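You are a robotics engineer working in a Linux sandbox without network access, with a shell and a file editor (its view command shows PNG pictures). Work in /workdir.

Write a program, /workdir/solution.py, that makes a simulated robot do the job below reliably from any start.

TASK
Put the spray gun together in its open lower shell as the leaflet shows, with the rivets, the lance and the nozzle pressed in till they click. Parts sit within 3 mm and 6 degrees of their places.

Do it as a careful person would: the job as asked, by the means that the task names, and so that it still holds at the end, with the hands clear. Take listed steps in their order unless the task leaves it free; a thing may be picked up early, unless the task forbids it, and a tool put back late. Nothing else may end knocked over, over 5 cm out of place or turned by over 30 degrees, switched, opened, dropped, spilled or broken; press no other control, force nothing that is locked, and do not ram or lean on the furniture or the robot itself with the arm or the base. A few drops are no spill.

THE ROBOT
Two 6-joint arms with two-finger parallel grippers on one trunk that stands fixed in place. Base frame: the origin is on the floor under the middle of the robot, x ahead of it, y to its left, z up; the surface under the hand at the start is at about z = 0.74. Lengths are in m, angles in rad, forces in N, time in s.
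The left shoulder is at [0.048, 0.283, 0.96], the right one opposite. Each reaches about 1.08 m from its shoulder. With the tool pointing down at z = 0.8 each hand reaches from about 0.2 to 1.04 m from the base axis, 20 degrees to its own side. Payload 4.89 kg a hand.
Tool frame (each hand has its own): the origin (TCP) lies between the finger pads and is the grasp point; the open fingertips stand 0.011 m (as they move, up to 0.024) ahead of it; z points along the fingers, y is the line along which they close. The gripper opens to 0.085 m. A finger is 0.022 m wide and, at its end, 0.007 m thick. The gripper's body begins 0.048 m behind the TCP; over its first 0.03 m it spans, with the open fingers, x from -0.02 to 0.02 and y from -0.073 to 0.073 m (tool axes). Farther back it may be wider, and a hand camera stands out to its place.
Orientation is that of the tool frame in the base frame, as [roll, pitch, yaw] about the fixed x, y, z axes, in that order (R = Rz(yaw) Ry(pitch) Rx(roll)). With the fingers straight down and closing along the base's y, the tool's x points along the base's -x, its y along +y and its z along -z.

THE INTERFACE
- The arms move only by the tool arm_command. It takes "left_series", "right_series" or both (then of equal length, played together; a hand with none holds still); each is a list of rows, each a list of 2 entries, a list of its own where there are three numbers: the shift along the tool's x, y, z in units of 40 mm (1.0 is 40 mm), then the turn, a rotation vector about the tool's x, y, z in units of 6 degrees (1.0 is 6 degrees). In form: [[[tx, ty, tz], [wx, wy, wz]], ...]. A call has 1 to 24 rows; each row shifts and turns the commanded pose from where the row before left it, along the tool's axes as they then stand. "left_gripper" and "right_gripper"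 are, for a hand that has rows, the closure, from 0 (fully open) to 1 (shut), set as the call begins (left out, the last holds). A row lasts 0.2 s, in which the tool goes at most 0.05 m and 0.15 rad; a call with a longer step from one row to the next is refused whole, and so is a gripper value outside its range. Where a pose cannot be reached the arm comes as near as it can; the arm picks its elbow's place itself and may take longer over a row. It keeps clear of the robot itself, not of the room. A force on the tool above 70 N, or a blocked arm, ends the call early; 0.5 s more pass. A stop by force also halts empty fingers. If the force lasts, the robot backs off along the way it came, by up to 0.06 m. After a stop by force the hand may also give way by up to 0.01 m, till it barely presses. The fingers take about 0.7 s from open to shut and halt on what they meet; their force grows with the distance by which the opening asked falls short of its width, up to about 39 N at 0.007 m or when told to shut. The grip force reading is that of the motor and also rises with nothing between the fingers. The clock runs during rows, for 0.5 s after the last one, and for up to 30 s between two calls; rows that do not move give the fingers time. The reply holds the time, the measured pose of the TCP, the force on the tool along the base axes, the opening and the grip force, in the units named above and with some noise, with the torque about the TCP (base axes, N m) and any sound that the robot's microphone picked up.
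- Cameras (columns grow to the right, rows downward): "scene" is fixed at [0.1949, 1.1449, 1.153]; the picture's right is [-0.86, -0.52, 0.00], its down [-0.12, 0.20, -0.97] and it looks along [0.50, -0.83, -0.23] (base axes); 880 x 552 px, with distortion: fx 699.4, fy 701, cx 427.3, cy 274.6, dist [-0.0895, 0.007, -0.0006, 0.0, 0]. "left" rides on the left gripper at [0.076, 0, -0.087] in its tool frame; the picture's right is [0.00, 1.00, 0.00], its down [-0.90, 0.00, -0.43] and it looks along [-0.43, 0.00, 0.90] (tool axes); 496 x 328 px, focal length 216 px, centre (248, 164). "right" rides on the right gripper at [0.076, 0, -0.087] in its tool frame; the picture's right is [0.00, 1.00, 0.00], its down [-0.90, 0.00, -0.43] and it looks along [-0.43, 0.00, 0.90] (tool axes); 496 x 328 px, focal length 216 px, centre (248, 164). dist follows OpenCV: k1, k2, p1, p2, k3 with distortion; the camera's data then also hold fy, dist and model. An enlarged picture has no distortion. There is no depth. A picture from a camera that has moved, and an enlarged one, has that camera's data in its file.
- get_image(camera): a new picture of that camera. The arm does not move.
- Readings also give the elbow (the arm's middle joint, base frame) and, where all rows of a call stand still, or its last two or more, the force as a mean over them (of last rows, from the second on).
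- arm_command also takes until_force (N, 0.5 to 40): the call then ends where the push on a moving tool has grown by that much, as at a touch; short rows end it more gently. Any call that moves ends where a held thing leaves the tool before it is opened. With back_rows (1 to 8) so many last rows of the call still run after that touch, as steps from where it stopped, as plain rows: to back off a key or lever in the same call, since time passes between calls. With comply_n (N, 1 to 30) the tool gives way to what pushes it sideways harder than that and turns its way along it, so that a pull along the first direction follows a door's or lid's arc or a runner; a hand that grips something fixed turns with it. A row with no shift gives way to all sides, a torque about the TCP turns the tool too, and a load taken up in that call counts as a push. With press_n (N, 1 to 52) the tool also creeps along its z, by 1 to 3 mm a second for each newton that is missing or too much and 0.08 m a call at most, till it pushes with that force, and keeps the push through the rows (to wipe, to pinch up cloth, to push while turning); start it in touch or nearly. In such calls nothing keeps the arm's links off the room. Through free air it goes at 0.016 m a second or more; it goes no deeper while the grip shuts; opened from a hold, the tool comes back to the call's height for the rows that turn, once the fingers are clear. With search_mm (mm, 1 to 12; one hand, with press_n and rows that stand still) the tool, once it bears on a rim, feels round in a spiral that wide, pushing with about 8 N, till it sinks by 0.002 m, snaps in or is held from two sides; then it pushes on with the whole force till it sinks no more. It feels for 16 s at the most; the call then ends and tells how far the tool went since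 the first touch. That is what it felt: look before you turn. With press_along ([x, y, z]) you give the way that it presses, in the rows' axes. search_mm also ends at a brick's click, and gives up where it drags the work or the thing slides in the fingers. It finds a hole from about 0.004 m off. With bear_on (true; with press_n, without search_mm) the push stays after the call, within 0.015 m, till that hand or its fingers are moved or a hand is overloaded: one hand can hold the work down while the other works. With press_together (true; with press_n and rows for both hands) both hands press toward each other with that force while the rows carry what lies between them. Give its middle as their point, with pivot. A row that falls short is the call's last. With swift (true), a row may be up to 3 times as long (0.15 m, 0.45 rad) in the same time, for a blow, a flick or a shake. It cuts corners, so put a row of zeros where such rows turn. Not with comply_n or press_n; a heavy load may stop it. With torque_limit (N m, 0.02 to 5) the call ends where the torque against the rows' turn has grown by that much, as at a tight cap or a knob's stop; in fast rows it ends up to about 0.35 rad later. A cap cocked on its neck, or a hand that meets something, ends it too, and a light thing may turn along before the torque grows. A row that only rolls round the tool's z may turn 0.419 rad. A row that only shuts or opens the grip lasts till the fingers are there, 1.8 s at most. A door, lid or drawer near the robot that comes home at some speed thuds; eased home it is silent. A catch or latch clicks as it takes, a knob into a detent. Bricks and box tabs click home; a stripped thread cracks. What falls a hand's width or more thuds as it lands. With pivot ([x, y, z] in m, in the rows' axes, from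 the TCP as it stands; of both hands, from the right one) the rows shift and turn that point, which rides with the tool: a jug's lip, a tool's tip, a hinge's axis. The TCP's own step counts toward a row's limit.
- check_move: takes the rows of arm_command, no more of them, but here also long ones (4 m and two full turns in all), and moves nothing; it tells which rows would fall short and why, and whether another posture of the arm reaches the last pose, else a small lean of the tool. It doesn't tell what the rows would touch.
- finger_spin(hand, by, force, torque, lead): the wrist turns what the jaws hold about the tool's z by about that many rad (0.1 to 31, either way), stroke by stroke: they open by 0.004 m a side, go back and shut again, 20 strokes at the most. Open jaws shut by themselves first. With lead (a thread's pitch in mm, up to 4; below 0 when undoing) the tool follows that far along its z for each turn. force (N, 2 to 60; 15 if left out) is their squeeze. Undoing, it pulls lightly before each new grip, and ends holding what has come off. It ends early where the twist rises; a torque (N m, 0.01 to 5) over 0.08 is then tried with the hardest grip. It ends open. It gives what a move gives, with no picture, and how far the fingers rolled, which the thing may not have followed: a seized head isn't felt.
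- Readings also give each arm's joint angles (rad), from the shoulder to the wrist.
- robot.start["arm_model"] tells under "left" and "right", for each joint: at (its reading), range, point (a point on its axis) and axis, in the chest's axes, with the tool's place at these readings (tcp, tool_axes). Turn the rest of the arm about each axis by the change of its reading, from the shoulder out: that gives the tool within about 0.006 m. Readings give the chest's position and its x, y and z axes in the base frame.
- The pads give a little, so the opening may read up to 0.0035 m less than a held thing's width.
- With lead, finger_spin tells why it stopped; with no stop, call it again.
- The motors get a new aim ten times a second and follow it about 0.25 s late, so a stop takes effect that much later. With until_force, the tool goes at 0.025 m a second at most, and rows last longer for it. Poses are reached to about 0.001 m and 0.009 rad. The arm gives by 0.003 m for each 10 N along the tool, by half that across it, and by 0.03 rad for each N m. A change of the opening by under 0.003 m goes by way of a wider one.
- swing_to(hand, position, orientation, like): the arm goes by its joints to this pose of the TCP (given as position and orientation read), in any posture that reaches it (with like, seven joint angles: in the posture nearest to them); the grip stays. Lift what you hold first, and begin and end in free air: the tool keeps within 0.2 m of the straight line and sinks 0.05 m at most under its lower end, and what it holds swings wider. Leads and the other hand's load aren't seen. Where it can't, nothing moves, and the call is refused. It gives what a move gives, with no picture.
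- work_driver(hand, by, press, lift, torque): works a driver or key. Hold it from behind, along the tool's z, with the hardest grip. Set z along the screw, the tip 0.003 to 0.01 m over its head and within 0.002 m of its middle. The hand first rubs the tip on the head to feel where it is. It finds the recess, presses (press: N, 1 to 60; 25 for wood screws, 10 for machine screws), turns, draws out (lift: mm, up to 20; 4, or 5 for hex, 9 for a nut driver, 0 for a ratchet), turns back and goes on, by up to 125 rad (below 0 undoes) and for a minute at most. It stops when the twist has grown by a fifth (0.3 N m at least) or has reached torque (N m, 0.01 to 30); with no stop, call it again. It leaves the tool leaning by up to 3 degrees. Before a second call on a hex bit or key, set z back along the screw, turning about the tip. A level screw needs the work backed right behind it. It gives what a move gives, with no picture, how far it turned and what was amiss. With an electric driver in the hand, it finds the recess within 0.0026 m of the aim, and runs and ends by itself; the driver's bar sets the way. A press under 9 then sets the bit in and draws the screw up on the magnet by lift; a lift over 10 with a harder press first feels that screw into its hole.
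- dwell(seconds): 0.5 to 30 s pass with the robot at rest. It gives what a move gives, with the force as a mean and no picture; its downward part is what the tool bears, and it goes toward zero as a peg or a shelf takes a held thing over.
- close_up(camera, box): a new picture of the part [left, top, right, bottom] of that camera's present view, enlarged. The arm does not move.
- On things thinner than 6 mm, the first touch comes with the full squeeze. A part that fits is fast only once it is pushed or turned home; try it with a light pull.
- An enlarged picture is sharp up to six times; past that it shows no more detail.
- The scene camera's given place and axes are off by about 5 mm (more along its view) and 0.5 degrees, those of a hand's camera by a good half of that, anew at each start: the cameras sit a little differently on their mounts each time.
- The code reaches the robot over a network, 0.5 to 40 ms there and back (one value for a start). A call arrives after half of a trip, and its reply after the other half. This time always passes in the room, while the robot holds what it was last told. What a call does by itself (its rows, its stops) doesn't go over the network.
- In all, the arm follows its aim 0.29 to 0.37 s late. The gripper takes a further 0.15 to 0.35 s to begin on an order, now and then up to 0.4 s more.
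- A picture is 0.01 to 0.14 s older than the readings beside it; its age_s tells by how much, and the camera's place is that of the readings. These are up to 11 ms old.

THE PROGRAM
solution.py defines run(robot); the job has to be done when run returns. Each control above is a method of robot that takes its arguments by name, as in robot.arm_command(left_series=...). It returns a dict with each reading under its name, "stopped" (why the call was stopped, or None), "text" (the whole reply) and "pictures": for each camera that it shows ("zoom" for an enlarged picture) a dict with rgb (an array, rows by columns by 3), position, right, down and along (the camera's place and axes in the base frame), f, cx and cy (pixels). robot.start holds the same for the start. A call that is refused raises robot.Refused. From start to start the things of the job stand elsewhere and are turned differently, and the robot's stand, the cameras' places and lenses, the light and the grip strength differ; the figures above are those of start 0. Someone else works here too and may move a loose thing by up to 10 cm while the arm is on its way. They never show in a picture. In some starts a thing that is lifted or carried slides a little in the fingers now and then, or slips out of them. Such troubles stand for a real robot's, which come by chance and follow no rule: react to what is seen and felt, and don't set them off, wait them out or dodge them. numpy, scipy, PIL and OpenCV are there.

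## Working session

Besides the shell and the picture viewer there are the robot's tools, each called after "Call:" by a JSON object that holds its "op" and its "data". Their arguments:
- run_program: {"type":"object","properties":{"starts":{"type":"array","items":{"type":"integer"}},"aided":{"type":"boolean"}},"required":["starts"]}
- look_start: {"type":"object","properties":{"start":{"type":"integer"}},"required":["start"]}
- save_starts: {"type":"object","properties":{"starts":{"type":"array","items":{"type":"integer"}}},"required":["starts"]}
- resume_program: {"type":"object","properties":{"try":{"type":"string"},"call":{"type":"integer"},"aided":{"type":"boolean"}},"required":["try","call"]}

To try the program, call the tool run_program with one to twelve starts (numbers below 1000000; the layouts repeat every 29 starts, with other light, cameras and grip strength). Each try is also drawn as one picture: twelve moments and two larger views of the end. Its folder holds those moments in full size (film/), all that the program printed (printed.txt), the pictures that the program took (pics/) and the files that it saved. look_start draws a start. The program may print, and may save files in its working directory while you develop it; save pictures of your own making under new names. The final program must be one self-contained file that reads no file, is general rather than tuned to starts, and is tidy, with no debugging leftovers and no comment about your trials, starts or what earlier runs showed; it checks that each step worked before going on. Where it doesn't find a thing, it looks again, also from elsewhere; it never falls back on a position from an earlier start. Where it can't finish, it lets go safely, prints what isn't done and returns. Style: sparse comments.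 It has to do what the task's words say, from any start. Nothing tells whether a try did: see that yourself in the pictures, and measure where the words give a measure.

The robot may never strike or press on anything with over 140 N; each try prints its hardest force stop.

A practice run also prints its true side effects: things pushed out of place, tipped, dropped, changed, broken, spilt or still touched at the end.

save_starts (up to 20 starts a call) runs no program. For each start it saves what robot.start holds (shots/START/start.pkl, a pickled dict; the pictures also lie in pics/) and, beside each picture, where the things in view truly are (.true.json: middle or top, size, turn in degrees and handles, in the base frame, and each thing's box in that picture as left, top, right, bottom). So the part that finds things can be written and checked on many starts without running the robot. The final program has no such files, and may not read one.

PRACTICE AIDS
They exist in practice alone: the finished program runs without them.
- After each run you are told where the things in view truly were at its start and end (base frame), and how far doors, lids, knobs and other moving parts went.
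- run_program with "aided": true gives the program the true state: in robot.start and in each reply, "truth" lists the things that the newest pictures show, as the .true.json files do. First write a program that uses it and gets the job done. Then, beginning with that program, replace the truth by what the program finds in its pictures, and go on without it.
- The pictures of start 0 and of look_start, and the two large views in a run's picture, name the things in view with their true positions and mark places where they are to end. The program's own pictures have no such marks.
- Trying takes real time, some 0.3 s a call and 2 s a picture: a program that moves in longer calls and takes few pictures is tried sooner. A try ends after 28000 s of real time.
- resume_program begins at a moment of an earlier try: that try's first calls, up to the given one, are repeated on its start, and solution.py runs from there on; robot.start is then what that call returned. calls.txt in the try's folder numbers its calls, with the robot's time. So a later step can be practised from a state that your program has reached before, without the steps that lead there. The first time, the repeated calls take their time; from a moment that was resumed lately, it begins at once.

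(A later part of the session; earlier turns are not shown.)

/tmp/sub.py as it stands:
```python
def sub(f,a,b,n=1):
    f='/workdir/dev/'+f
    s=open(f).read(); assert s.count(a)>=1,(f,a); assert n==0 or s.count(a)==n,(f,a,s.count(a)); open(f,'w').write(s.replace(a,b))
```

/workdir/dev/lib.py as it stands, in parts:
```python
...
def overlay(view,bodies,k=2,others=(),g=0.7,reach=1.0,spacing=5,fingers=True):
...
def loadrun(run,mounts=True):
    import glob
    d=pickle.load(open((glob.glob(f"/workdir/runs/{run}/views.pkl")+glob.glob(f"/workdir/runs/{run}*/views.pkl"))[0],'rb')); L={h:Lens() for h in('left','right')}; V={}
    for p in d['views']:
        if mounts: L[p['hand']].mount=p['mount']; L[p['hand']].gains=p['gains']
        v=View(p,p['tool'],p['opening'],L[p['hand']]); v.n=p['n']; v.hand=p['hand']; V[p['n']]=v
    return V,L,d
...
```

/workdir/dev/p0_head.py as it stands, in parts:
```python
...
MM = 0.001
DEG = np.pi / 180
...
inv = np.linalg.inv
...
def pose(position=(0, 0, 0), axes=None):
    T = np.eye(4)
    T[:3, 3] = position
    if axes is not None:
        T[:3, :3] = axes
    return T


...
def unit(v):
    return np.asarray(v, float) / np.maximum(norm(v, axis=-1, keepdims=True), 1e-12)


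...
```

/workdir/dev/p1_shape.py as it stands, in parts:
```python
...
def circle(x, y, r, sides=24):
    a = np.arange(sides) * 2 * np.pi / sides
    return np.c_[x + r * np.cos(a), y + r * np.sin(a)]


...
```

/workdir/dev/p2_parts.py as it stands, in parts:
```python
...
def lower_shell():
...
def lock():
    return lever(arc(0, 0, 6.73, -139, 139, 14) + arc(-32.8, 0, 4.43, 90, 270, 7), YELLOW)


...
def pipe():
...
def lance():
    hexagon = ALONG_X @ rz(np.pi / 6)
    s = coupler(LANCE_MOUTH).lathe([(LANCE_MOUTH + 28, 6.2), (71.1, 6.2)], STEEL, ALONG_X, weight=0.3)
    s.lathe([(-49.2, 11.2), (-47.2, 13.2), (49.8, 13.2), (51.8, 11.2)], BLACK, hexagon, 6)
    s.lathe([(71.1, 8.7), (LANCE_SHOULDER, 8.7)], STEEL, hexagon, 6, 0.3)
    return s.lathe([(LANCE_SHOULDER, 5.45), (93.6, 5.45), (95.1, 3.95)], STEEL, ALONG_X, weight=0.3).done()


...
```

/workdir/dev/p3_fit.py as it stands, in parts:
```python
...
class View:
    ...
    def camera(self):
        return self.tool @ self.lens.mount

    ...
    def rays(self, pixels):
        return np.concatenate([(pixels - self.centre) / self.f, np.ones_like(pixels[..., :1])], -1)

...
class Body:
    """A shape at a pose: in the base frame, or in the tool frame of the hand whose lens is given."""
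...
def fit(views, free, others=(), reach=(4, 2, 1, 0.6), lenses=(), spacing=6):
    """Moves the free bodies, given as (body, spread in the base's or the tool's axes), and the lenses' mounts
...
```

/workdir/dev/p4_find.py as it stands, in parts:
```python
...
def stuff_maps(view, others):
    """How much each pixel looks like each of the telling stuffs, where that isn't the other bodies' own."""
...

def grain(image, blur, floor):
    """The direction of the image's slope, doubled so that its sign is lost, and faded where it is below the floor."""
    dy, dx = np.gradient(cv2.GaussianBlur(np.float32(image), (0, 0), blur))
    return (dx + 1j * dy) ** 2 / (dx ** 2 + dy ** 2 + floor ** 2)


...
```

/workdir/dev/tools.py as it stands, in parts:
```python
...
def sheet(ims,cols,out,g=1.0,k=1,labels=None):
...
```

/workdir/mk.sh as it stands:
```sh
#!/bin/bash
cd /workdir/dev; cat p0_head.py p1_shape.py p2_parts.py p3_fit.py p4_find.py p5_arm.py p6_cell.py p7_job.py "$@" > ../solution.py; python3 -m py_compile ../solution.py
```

Call:
{"op": "run_program", "data": {"starts": [15,16,17,19], "aided": true}}

```text
start 15: the program ran to its end; ended at 293 s after 181 calls; force stops 0; side effects: none; picture: runs/030_start15/film.png
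truly, at the start (base frame, m): lower gun shell middle [0.873, 0.019, 0.754], turned -100.0 degrees; gun valve pipe middle [0.76, 0.304, 0.751], turned 118.0 degrees; gun trigger middle [0.673, 0.248, 0.75], turned -90.0 degrees; trigger lock middle [0.746, 0.337, 0.75], turned -112.0 degrees; top gun shell middle [0.747, -0.242, 0.748], turned -98.0 degrees; push rivet middle [0.93, -0.137, 0.76], turned 180.0 degrees; push rivet middle [0.93, -0.173, 0.76], turned 180.0 degrees; push rivet middle [0.93, -0.209, 0.76], turned 180.0 degrees; push rivet middle [0.93, -0.245, 0.76], turned 180.0 degrees; push rivet middle [0.93, -0.281, 0.76], turned 180.0 degrees; short lance middle [0.648, 0.01, 0.751], turned 33.0 degrees; lance nozzle middle [0.93, -0.338, 0.773], turned -167.0 degrees; black lead middle [0.693, -0.436, 0.743]; black plug middle [0.78, -0.415, 0.746], turned -90.0 degrees; black plug middle [0.78, -0.457, 0.746], turned -90.0 degrees; red lead middle [0.697, -0.53, 0.743]
truly, at the end (base frame, m): lower gun shell middle [0.854, 0.03, 0.754], turned -90.0 degrees; gun valve pipe middle [0.831, 0.042, 0.756], turned 158.0 degrees; gun trigger middle [0.673, 0.248, 0.75], turned -90.0 degrees; trigger lock middle [0.79, -0.024, 0.765], turned -94.0 degrees; top gun shell middle [0.747, -0.242, 0.748], turned -98.0 degrees; push rivet middle [0.93, -0.137, 0.76], turned 180.0 degrees; push rivet middle [0.93, -0.173, 0.76], turned 180.0 degrees; push rivet middle [0.93, -0.209, 0.76], turned 180.0 degrees; push rivet middle [0.93, -0.245, 0.76], turned 180.0 degrees; push rivet middle [0.93, -0.281, 0.76], turned 180.0 degrees; short lance middle [0.648, 0.01, 0.751], turned 33.0 degrees; lance nozzle middle [0.93, -0.338, 0.773], turned -167.0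 degrees; black lead middle [0.693, -0.436, 0.743]; black plug middle [0.78, -0.415, 0.746], turned -90.0 degrees; red lead middle [0.697, -0.53, 0.743]; black plug middle [0.78, -0.457, 0.746], turned -90.0 degrees
the valve pipe slipped; trying again
the trigger lock slipped; trying again
trouble 3 fitting the trigger lock Trouble('the trigger lock was not found')

start 16: the program ran to its end; ended at 260 s after 162 calls; force stops 0; side effects: none; picture: runs/030_start16/film.png
truly, at the start (base frame, m): lower gun shell middle [0.861, 0.042, 0.754], turned -82.0 degrees; gun valve pipe middle [0.719, 0.332, 0.751], turned 113.0 degrees; gun trigger middle [0.739, 0.281, 0.75], turned -49.0 degrees; trigger lock middle [0.829, 0.415, 0.75], turned -91.0 degrees; top gun shell middle [0.755, -0.253, 0.748], turned -91.0 degrees; push rivet middle [0.93, -0.137, 0.76], turned 180.0 degrees; push rivet middle [0.93, -0.173, 0.76], turned 180.0 degrees; push rivet middle [0.93, -0.209, 0.76], turned 180.0 degrees; push rivet middle [0.93, -0.245, 0.76], turned 180.0 degrees; push rivet middle [0.93, -0.281, 0.76], turned 180.0 degrees; short lance middle [0.699, 0.049, 0.751], turned 30.0 degrees; lance nozzle middle [0.93, -0.338, 0.773], turned -167.0 degrees; black lead middle [0.693, -0.436, 0.743]; black plug middle [0.78, -0.415, 0.746], turned -90.0 degrees; black plug middle [0.78, -0.457, 0.746], turned -90.0 degrees; red lead middle [0.697, -0.53, 0.743]
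truly, at the end (base frame, m): lower gun shell middle [0.861, 0.042, 0.754], turned -82.0 degrees; gun valve pipe middle [0.836, 0.051, 0.756], turned 165.0 degrees; gun trigger middle [0.739, 0.281, 0.75], turned -49.0 degrees; trigger lock middle [0.828, 0.067, 0.759], turned -89.0 degrees; top gun shell middle [0.755, -0.253, 0.748], turned -91.0 degrees; push rivet middle [0.93, -0.137, 0.76], turned 180.0 degrees; push rivet middle [0.93, -0.173, 0.76], turned 180.0 degrees; push rivet middle [0.93, -0.209, 0.76], turned 180.0 degrees; push rivet middle [0.93, -0.245, 0.76], turned 180.0 degrees; push rivet middle [0.93, -0.281, 0.76], turned 180.0 degrees; short lance middle [0.699, 0.049, 0.751], turned 30.0 degrees; lance nozzle middle [0.93, -0.338, 0.773], turned -167.0 degrees; black lead middle [0.693, -0.436, 0.743]; black plug middle [0.78, -0.415, 0.746], turned -90.0 degrees; red lead middle [0.697, -0.53, 0.743]; black plug middle [0.78, -0.457, 0.746], turned -90.0 degrees
the valve pipe slipped; trying again
the trigger lock was not gripped; trying again
the trigger lock slipped; trying again
trouble 3 fitting the trigger lock Trouble('the trigger lock was not found')

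start 17: the program ran to its end; ended at 250 s after 156 calls; force stops 0; side effects: none; picture: runs/030_start17/film.png
truly, at the start (base frame, m): lower gun shell middle [0.836, 0.014, 0.754], turned -82.0 degrees; gun valve pipe middle [0.765, 0.346, 0.751], turned 90.0 degrees; gun trigger middle [0.681, 0.166, 0.75], turned -87.0 degrees; trigger lock middle [0.724, 0.355, 0.75], turned -124.0 degrees; top gun shell middle [0.742, -0.263, 0.748], turned -99.0 degrees; push rivet middle [0.93, -0.137, 0.76], turned 180.0 degrees; push rivet middle [0.93, -0.173, 0.76], turned 180.0 degrees; push rivet middle [0.93, -0.209, 0.76], turned 180.0 degrees; push rivet middle [0.93, -0.245, 0.76], turned 180.0 degrees; push rivet middle [0.93, -0.281, 0.76], turned 180.0 degrees; short lance middle [0.666, -0.001, 0.751], turned 32.0 degrees; lance nozzle middle [0.93, -0.338, 0.773], turned -167.0 degrees; black lead middle [0.693, -0.436, 0.743]; black plug middle [0.78, -0.415, 0.746], turned -90.0 degrees; black plug middle [0.78, -0.457, 0.746], turned -90.0 degrees; red lead middle [0.697, -0.53, 0.743]
truly, at the end (base frame, m): lower gun shell middle [0.837, 0.014, 0.754], turned -83.0 degrees; gun valve pipe middle [0.812, 0.024, 0.756], turned 165.0 degrees; gun trigger middle [0.681, 0.166, 0.75], turned -87.0 degrees; trigger lock middle [0.779, -0.047, 0.762], turned -90.0 degrees; top gun shell middle [0.742, -0.263, 0.748], turned -99.0 degrees; push rivet middle [0.93, -0.137, 0.76], turned 180.0 degrees; push rivet middle [0.93, -0.173, 0.76], turned 180.0 degrees; push rivet middle [0.93, -0.209, 0.76], turned 180.0 degrees; push rivet middle [0.93, -0.245, 0.76], turned 180.0 degrees; push rivet middle [0.93, -0.281, 0.76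], turned 180.0 degrees; short lance middle [0.666, -0.001, 0.751], turned 32.0 degrees; lance nozzle middle [0.93, -0.338, 0.773], turned -167.0 degrees; black lead middle [0.693, -0.436, 0.743]; black plug middle [0.78, -0.415, 0.746], turned -90.0 degrees; red lead middle [0.697, -0.53, 0.743]; black plug middle [0.78, -0.457, 0.746], turned -90.0 degrees
the valve pipe was not gripped; trying again
the valve pipe slipped; trying again
the trigger lock slipped; trying again
trouble 3 fitting the trigger lock Trouble('the trigger lock was not found')

start 19: the program ran to its end; ended at 338 s after 136 calls; force stops 7, the hardest at 111 N; side effects: none; picture: runs/030_start19/film.png
truly, at the start (base frame, m): lower gun shell middle [0.841, 0.009, 0.754], turned -87.0 degrees; gun valve pipe middle [0.785, 0.288, 0.751], turned 93.0 degrees; gun trigger middle [0.799, 0.304, 0.75], turned -59.0 degrees; trigger lock middle [0.685, 0.265, 0.75], turned -117.0 degrees; top gun shell middle [0.773, -0.231, 0.748], turned -88.0 degrees; push rivet middle [0.93, -0.137, 0.76], turned 180.0 degrees; push rivet middle [0.93, -0.173, 0.76], turned 180.0 degrees; push rivet middle [0.93, -0.209, 0.76], turned 180.0 degrees; push rivet middle [0.93, -0.245, 0.76], turned 180.0 degrees; push rivet middle [0.93, -0.281, 0.76], turned 180.0 degrees; short lance middle [0.695, 0.02, 0.751], turned 25.0 degrees; lance nozzle middle [0.93, -0.338, 0.773], turned -167.0 degrees; black lead middle [0.693, -0.436, 0.743]; black plug middle [0.78, -0.415, 0.746], turned -90.0 degrees; black plug middle [0.78, -0.457, 0.746], turned -90.0 degrees; red lead middle [0.697, -0.53, 0.743]
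truly, at the end (base frame, m): lower gun shell middle [0.841, 0.009, 0.754], turned -87.0 degrees; gun valve pipe middle [0.818, 0.021, 0.756], turned 161.0 degrees; gun trigger middle [0.799, 0.304, 0.75], turned -59.0 degrees; trigger lock middle [0.782, -0.003, 0.746], turned -99.0 degrees; top gun shell middle [0.773, -0.231, 0.748], turned -88.0 degrees; push rivet middle [0.93, -0.137, 0.76], turned 180.0 degrees; push rivet middle [0.93, -0.173, 0.76], turned 180.0 degrees; push rivet middle [0.93, -0.209, 0.76], turned 180.0 degrees; push rivet middle [0.93, -0.245, 0.76], turned 180.0 degrees; push rivet middle [0.93, -0.281, 0.76], turned 180.0 degrees; short lance middle [0.695, 0.02, 0.751], turned 25.0 degrees; lance nozzle middle [0.93, -0.338, 0.773], turned -167.0 degrees; black lead middle [0.693, -0.436, 0.743]; black plug middle [0.78, -0.415, 0.746], turned -90.0 degrees; red lead middle [0.697, -0.53, 0.743]; black plug middle [0.78, -0.457, 0.746], turned -90.0 degrees
the valve pipe slipped; trying again
the trigger lock slipped; trying again
the left hand did not arrive; trying again
the left hand did not arrive; trying again
the left hand did not arrive; trying again
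the left hand did not arrive; trying again
the left hand did not arrive; trying again
the left hand did not arrive; trying again
the left hand did not arrive; trying again
trouble 3 fitting the trigger lock Trouble('too much went wrong')
```

```bash
cd /workdir && grep -A28 "DROP trigger lock" runs/030_start19/log.txt | cut -c1-330 | sed -e 's/M\[[^]]*\]//'; for s in 15 16 17; do echo == $s; grep -A9 "DROP trigger lock" runs/030_start$s/log.txt | grep -v "^#" | cut -c1-330; grep "AFTER" runs/030_start$s/log.txt | grep -o "('trigger lock[^)]*)"; done;  grep "AFTER" runs/030_start19/log.txt | grep -o "('trigger lock[^)]*)"
```

```text
   DROP trigger lock 0.83 [766.87 -21.05 772.71 yaw -91.39 tilt 0.00 0.09]
#101 t145.8 l n3 {'left_gripper': 0.83} p[767.3, -0.9, 806.3] F[0.2, 0.1, -0.4]  w14.6 g0 
#102 t147.3 l n4 {} p[767.3, -0.9, 808.5] F[0.1, -0.7, -0.3]  w14.6 g0 
#103 t149.8 l n5 {'left_gripper': 1.0} p[767.3, -0.9, 808.5] F[-0.5, 0.1, -0.2]  w0.0 g32 
   MISHAP the trigger lock slipped
   CHECKPOINT m103 103
#104 t151.3 l n4 {} p[766.6, -1.2, 848.9] F[-0.6, -0.4, -0.2]  w0.0 g32 
#105 t155.2 l n16 {'left_gripper': 0.0} p[811.2, -65.3, 888.4] F[0.0, 0.1, -0.3]  w84.6 g0 
#107 t157.3 l n7 {'left_gripper': 0.0} p[810.4, 53.4, 887.8] F[-0.9, 0.1, -0.5]  w84.6 g0 
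   fit trigger lock [0.02, 0.12, 0.12, 0.11, 0.05, 0.19, -0.01, 0.12, 0.02, 0.22, 0.16, 0.12] [778.92 -13.81 756.22 yaw -97.96 tilt 0.00 0.09] [-7.43, 11.85, -18.71, -0.0, -0.01, -6.57]
#109 t160.6 l n8 {'left_gripper': 0.0} p[783.1, -6.8, 1011.4] F[0.1, -0.7, 0.4]  w84.6 g0 
   guesses trigger lock [(0.71, '[781.35 11.29 740.21 yaw 92.43 tilt 0.00 0.00]'), (0.69, '[781.35 -19.29 740.21 yaw -92.43 tilt 0.00 0.00]'), (0.59, '[789.10 8.31 740.21 yaw 53.51 tilt 0.00 0.00]'), (0.91, '[773.90 12.35 746.90 yaw 83.41 tilt 0.00 57.30]'), (0.9, '[788.83 -20.92 746.90 yaw -100.98 tilt 0.00 57.30]'), (0.65, '[7
#111 t163.6 l n8 {'left_gripper': 0.0} p[823.9, -62.7, 850.4] F[-0.1, -0.2, -0.4]  w84.6 g0 
#113 t165.8 l n7 {'left_gripper': 0.0} p[825.1, 57.3, 850.8] F[-0.6, 0.2, -0.8]  w84.6 g0 
   fit trigger lock [0.61, 0.6, 0.6, 0.6, 0.61, 0.61, 0.7, 0.72, 0.13, 0.19, 0.14, 0.14, 0.12, 0.18, 0.16, 0.11, 0.08, 0.57, 0.53, 0.64, 0.07, 0.09, 0.08, 0.08, 0.03, 0.06, 0.03, 0.04] [790.34 -19.57 747.73 yaw -98.97 tilt 2.57 57.04] [-1.95, 23.39, -27.21, 94.4, -8.22, -3.63]
   no place aside trigger lock 17
   choose trigger lock [99. 99. 99. 99. 99. 99.]
#115 t191.0 l n22 {'left_gripper': 0.0} p[674.8, 19.9, 816.8] F[2.0, -2.4, 5.8]  w84.5 g0 stops so far: 1, the hardest at 77 N| stopped in row 19 (left hand): the force on the tool passed its limit at 77 N (the readings are from after the stop); the commanded pose is now the measured one|
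   MISHAP the left hand did not arrive
   CHECKPOINT m115 115
#116 t192.5 l n4 {} p[675.6, 19.8, 856.9] F[0.6, 0.5, -0.5]  w80.8 g0 stops so far: 1, the hardest at 77 N|
   no place aside trigger lock 17
   choose trigger lock [99. 99. 99. 99. 99. 99.]
#117 t211.6 l n7 {'left_gripper': 0.0} p[675.4, 18.7, 813.7] F[-1.9, -0.1, 6.3]  w80.2 g0 stops so far: 2, the hardest at 111 N| stopped in row 4 (left hand): the force on the tool passed its limit at 111 N (the readings are from after the stop); the commanded pose is now the measured one|
   MISHAP the left hand did not arrive
   CHECKPOINT m117 117
#118 t213.1 l n4 {} p[674.6, 18.0, 856.0] F[-0.1, 0.4, 0.5]  w80.5 g0 stops so far: 2, the hardest at 111 N|
   no place aside trigger lock 17
   choose trigger lock [99. 99. 99. 99. 99. 99.]
== 15
   DROP trigger lock 1.0 [789.58 -39.67 773.39 yaw -89.90 tilt 0.06 -0.09]
   MISHAP the trigger lock slipped
   CHECKPOINT m116 116
   fit trigger lock [0.12, 0.23, 0.33, 0.38, 0.32, 0.29, 0.41, 0.44, 0.33, 0.34, 0.42, 0.42] [792.13 -38.28 748.79 yaw -87.27 tilt 0.42 2.09] [-1.41, 2.79, -26.59, 2.2, -0.31, 2.63]
('trigger lock', [0.79, -0.024, 0.765], -94.0, 30)
== 16
   DROP trigger lock 0.73 [828.84 50.83 769.76 yaw -83.71 tilt -0.11 -0.21]
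   MISHAP the trigger lock slipped
   CHECKPOINT m121 121
   guesses trigger lock [(0.8, '[829.35 81.29 739.90 yaw 92.43 tilt 0.00 0.00]'), (0.79, '[829.35 52.71 739.90 yaw -92.43 tilt 0.00 0.00]'), (0.51, '[1085.94 55.18 739.90 yaw 82.70 tilt 0.00 0.00]'), (0.78, '[841.33 50.32 746.59 yaw -92.20 tilt 0.00 57.30]'), (0.78, '[823.90 82.35 746.59 yaw 83.41 tilt 0.00 57.30]'), (0.58, '[81
('trigger lock', [0.828, 0.067, 0.759], -89.0, 27)
== 17
   DROP trigger lock 1.0 [781.80 -64.14 773.15 yaw -82.91 tilt -0.00 0.09]
   MISHAP the trigger lock slipped
   CHECKPOINT m97 97
   fit trigger lock [0.13, 0.17, 0.39, 0.32, 0.32, 0.29, 0.31, 0.33, 0.35, 0.39, 0.38, 0.3] [781.05 -61.34 756.13 yaw -80.75 tilt 1.04 2.20] [-2.97, -0.41, -19.12, 2.12, -1.0, 2.18]
('trigger lock', [0.779, -0.047, 0.762], -90.0, 46)
('trigger lock', [0.782, -0.003, 0.746], -99.0, 90)
```

View /workdir/runs/030_start19/film.png

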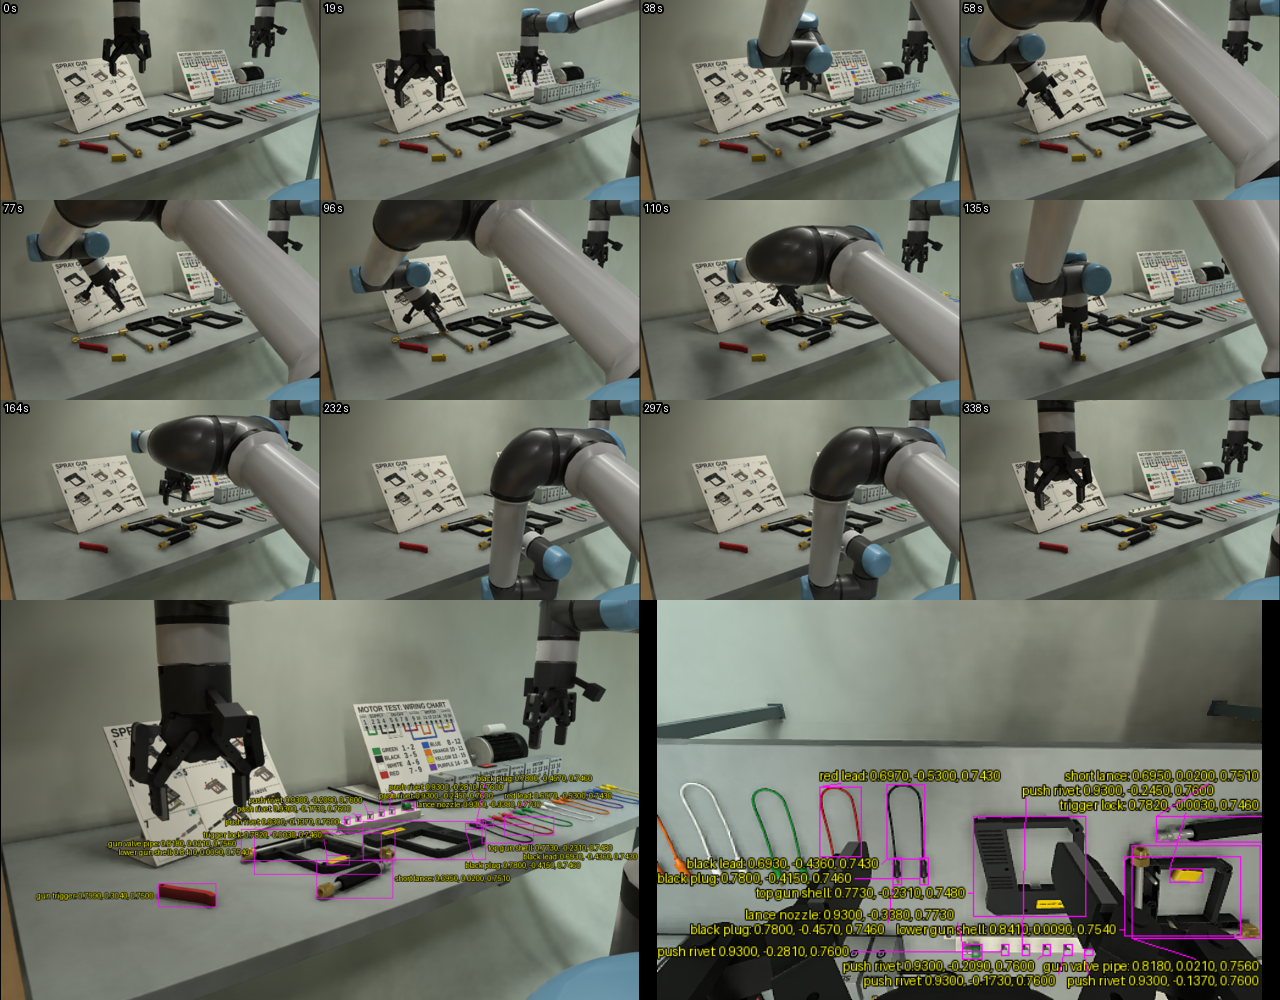

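```bash
cd /workdir && cat > /tmp/a3.py <<'E'
exec(open('/workdir/dev/lib.py').read())
ims=[];ns=[]
for r,n in ((15,116),(16,121),(17,97),(19,110)):
    V,L,d=loadrun(f'030_start{r}')
    k=[m for m in sorted(V) if m>n][:6]
    print(r,[(m,round(V[m].f)) for m in k])
    k=[m for m in k if V[m].f>300][:2]
    ims+=[V[m].rgb for m in k]; ns+=[f'{r}:{m}' for m in k]
tl.sheet(ims,4,'s1.png',0.7,0.8,ns)
E
python3 /tmp/a3.py; grep -A14 "DROP trigger lock" runs/030_start16/log.txt | cut -c1-200 | sed -e 's/M\[[^]]*\]//'
```

```text
15 [(119, 536), (121, 540), (123, 216), (125, 216), (127, 533), (129, 538)]
16 [(124, 216), (126, 216), (128, 216), (130, 623), (132, 625), (134, 216)]
17 [(100, 538), (102, 538), (104, 216), (106, 546), (108, 547), (110, 216)]
19 [(112, 536), (114, 534)]
   DROP trigger lock 0.73 [828.84 50.83 769.76 yaw -83.71 tilt -0.11 -0.21]
#119 t179.0 l n3 {'left_gripper': 0.83} p[826.9, 70.5, 806.2] F[0.2, 0.3, 0.8]  w14.9 g0 
#120 t180.5 l n4 {} p[826.8, 70.5, 808.4] F[-1.1, 0.3, 0.5]  w14.9 g0 
#121 t182.5 l n5 {'left_gripper': 1.0} p[826.8, 70.5, 808.4] F[1.0, -0.1, -0.1]  w0.2 g36 
   MISHAP the trigger lock slipped
   CHECKPOINT m121 121
#122 t184.0 l n4 {} p[826.7, 70.6, 849.0] F[0.4, -0.2, 0.1]  w0.2 g36 
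#123 t187.9 l n16 {'left_gripper': 0.0} p[826.7, 66.5, 1006.5] F[0.7, -0.6, -0.2]  w84.9 g0 
   guesses trigger lock [(0.8, '[829.35 81.29 739.90 yaw 92.43 tilt 0.00 0.00]'), (0.79, '[829.35 52.71 739.90 yaw -92.43 tilt 0.00 0.00]'), (0.51, '[1085.94 55.18 739.90 yaw 82.70 tilt 0.00 0.00]'), 
#125 t190.5 l n7 {'left_gripper': 0.0} p[707.9, 65.8, 1008.1] F[-1.3, 0.4, -1.1]  w84.9 g0 
   guesses trigger lock [(0.66, '[831.35 83.29 739.90 yaw 92.43 tilt 0.00 0.00]'), (0.65, '[831.35 52.71 739.90 yaw -92.43 tilt 0.00 0.00]'), (0.56, '[841.10 80.31 739.90 yaw 53.51 tilt 0.00 0.00]'), 
#127 t193.7 l n9 {'left_gripper': 0.0} p[897.9, 67.2, 996.6] F[-1.2, -0.5, -0.1]  w84.9 g0 
   guesses trigger lock [(0.51, '[1077.35 55.29 739.90 yaw 92.43 tilt 0.00 0.00]'), (0.51, '[1077.35 10.71 739.90 yaw -92.43 tilt 0.00 0.00]'), (0.45, '[1090.09 552.38 739.90 yaw -141.08 tilt 0.00 0.0
#129 t197.8 l n15 {'left_gripper': 0.0} p[1077.6, 505.4, 856.6] F[0.2, 0.1, -0.8]  w84.9 g0 
#131 t199.9 l n7 {'left_gripper': 0.0} p[1076.3, 624.9, 855.5] F[0.7, -0.1, 0.3]  w84.9 g0 
```

View /workdir/pics/s1.png

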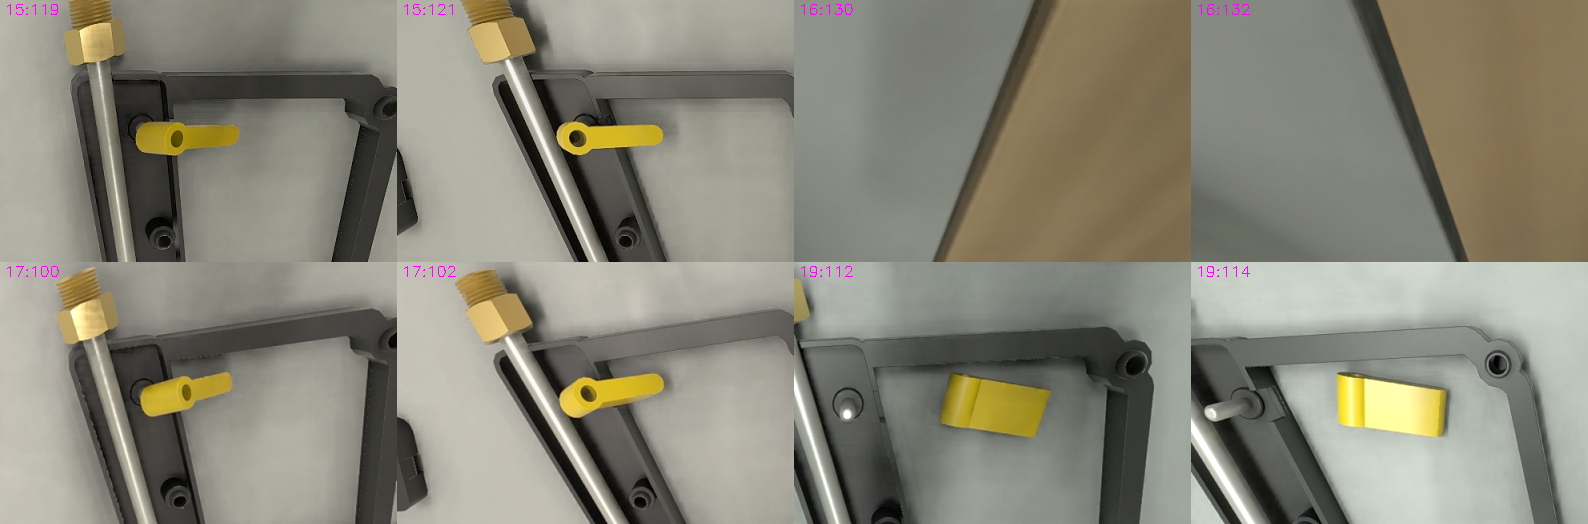

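```bash
cd /workdir && python3 - <<'E'
exec(open('/tmp/sub.py').read())
sub('p4_find.py','''def grain(image''','''def by_silhouette(views, shape, others):
    """The likeliest poses, however tilted, of a shape of one colour: those that touch the planes of sight round the
    largest patch of that colour in each view."""
    directions, normals, offsets = circle(0, 0, 1, 16), [], []
    for view in views:
        _, labels, stats, _ = cv2.connectedComponentsWithStats(np.uint8(stuff_maps(view, others)[shape.stuff[0]] > 0.7))
        if len(stats) < 2:
            return []
        patch = view.rays(np.argwhere(labels == 1 + stats[1:, 4].argmax())[:, ::-1].astype(float))
        outward = unit(np.c_[directions, -(patch[:, :2] @ directions.T).max(0)]) @ view.camera[:3, :3].T
        normals += list(outward)
        offsets += list(outward @ view.camera[:3, 3])
    angles = np.mgrid[-100:101:20, -60:61:10, 0:360:8].reshape(3, -1).T
    turns = Rotation.from_euler('xyz', angles, degrees=True)
    corners = np.unique(shape.corners, axis=0)
    needed = np.array([offsets - (normals @ R @ corners.T).max(1) for R in turns.as_matrix()])
    places = needed @ np.linalg.pinv(normals).T
    errors, found = abs(places @ np.transpose(normals) - needed).mean(1), []
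    for _ in range(5):
        k = errors.argmin()
        found.append(pose(places[k], turns[k].as_matrix()))
        errors[(turns * turns[k].inv()).magnitude() < 30 * DEG] = np.inf
    return found


def grain(image''')
E
cat > /tmp/a4.py <<'E'
exec(open('/workdir/dev/lib.py').read())
import time
ims=[]
FALLEN=np.array([10*MM]*3+[5*DEG,5*DEG,10*DEG])
for r,n,cp in ((15,(119,121),'m116'),(17,(100,102),'m97'),(19,(112,114),'m103'),(19,(106,108),'m103')):
    V,L,d=loadrun(f'030_start{r}')
    P=d['states'][cp]['parts']
    others=[Body(lower_shell(),P['lower shell'][0]),Body(pipe(),P['valve pipe'][0]),Body(lance(),P['lance'][0])]
    vs=[V[m] for m in n]; t=time.time(); s=lock()
    G=by_silhouette(vs,s,others); print(r,time.time()-t)
    best=(0,None)
    for T in G:
        b=Body(s,T); sc=fit(vs,[(b,FALLEN)],others,(4,2,1,.6,.6))[0]
        print('  %.2f'%sc,np.round(b.middle*1000),np.round(Rotation.from_matrix(T[:3,:3]).as_euler('xyz',True)),np.round(Rotation.from_matrix(b.T[:3,:3]).as_euler('xyz',True)))
        if sc>best[0]: best=(sc,b)
    ims+=[overlay(v,[best[1]],1,others) for v in vs]
cv2.imwrite('pics/s1.png',np.vstack([np.hstack(ims[:4]),np.hstack(ims[4:])])[...,::-1])
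E
python3 /tmp/a4.py
```

```text
15 0.1508188247680664
  0.64 [791. -24. 766.] [ 20.  20. -80.] [ 16.  20. -83.]
  0.89 [791. -24. 766.] [ 20. -30. -96.] [ 15. -27. -94.]
  0.27 [792. -24. 763.] [-20. -10.  96.] [-19. -11.  94.]
  0.30 [791. -23. 766.] [-20.  30.  80.] [-20.  30.  77.]
  0.43 [790. -24. 761.] [  0.   0. -96.] [  0.  -1. -88.]
17 0.1381385326385498
  0.81 [779. -48. 761.] [ 20. -40. -88.] [ 21. -41. -91.]
  0.32 [781. -49. 758.] [ 20.  10. -72.] [ 19.  10. -73.]
  0.33 [779. -48. 761.] [ 0. 40. 96.] [-2. 40. 93.]
  0.20 [779. -48. 763.] [-40.  40.  88.] [-38.  41.  86.]
  0.23 [779. -48. 761.] [-20. -40. -72.] [-20. -40. -72.]
19 0.14191627502441406
  0.78 [783.  -3. 745.] [80. 10. 80.] [81. 10. 80.]
  0.84 [783.  -3. 746.] [-100.   10.   80.] [-99.   9.  80.]
  0.41 [782.  -3. 746.] [ 80.   0. -96.] [ 81.  -1. -99.]
  0.59 [782.  -3. 746.] [-100.    0.  -96.] [-99.  -1. -99.]
  0.47 [784.  -3. 745.] [-60.  10.  80.] [-59.  10.  80.]
19 0.14079546928405762
  0.82 [783.  -3. 745.] [-100.   10.   80.] [-100.    9.   80.]
  0.82 [783.  -3. 745.] [80. 10. 80.] [79. 10. 80.]
  0.63 [782.  -3. 746.] [-100.    0.  -96.] [-100.   -1.  -99.]
  0.44 [784.  -3. 745.] [ 80.   0. -96.] [ 80.  -1. -99.]
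  0.48 [782.  -3. 746.] [-60.   0. -96.] [-60.  -0. -98.]
```

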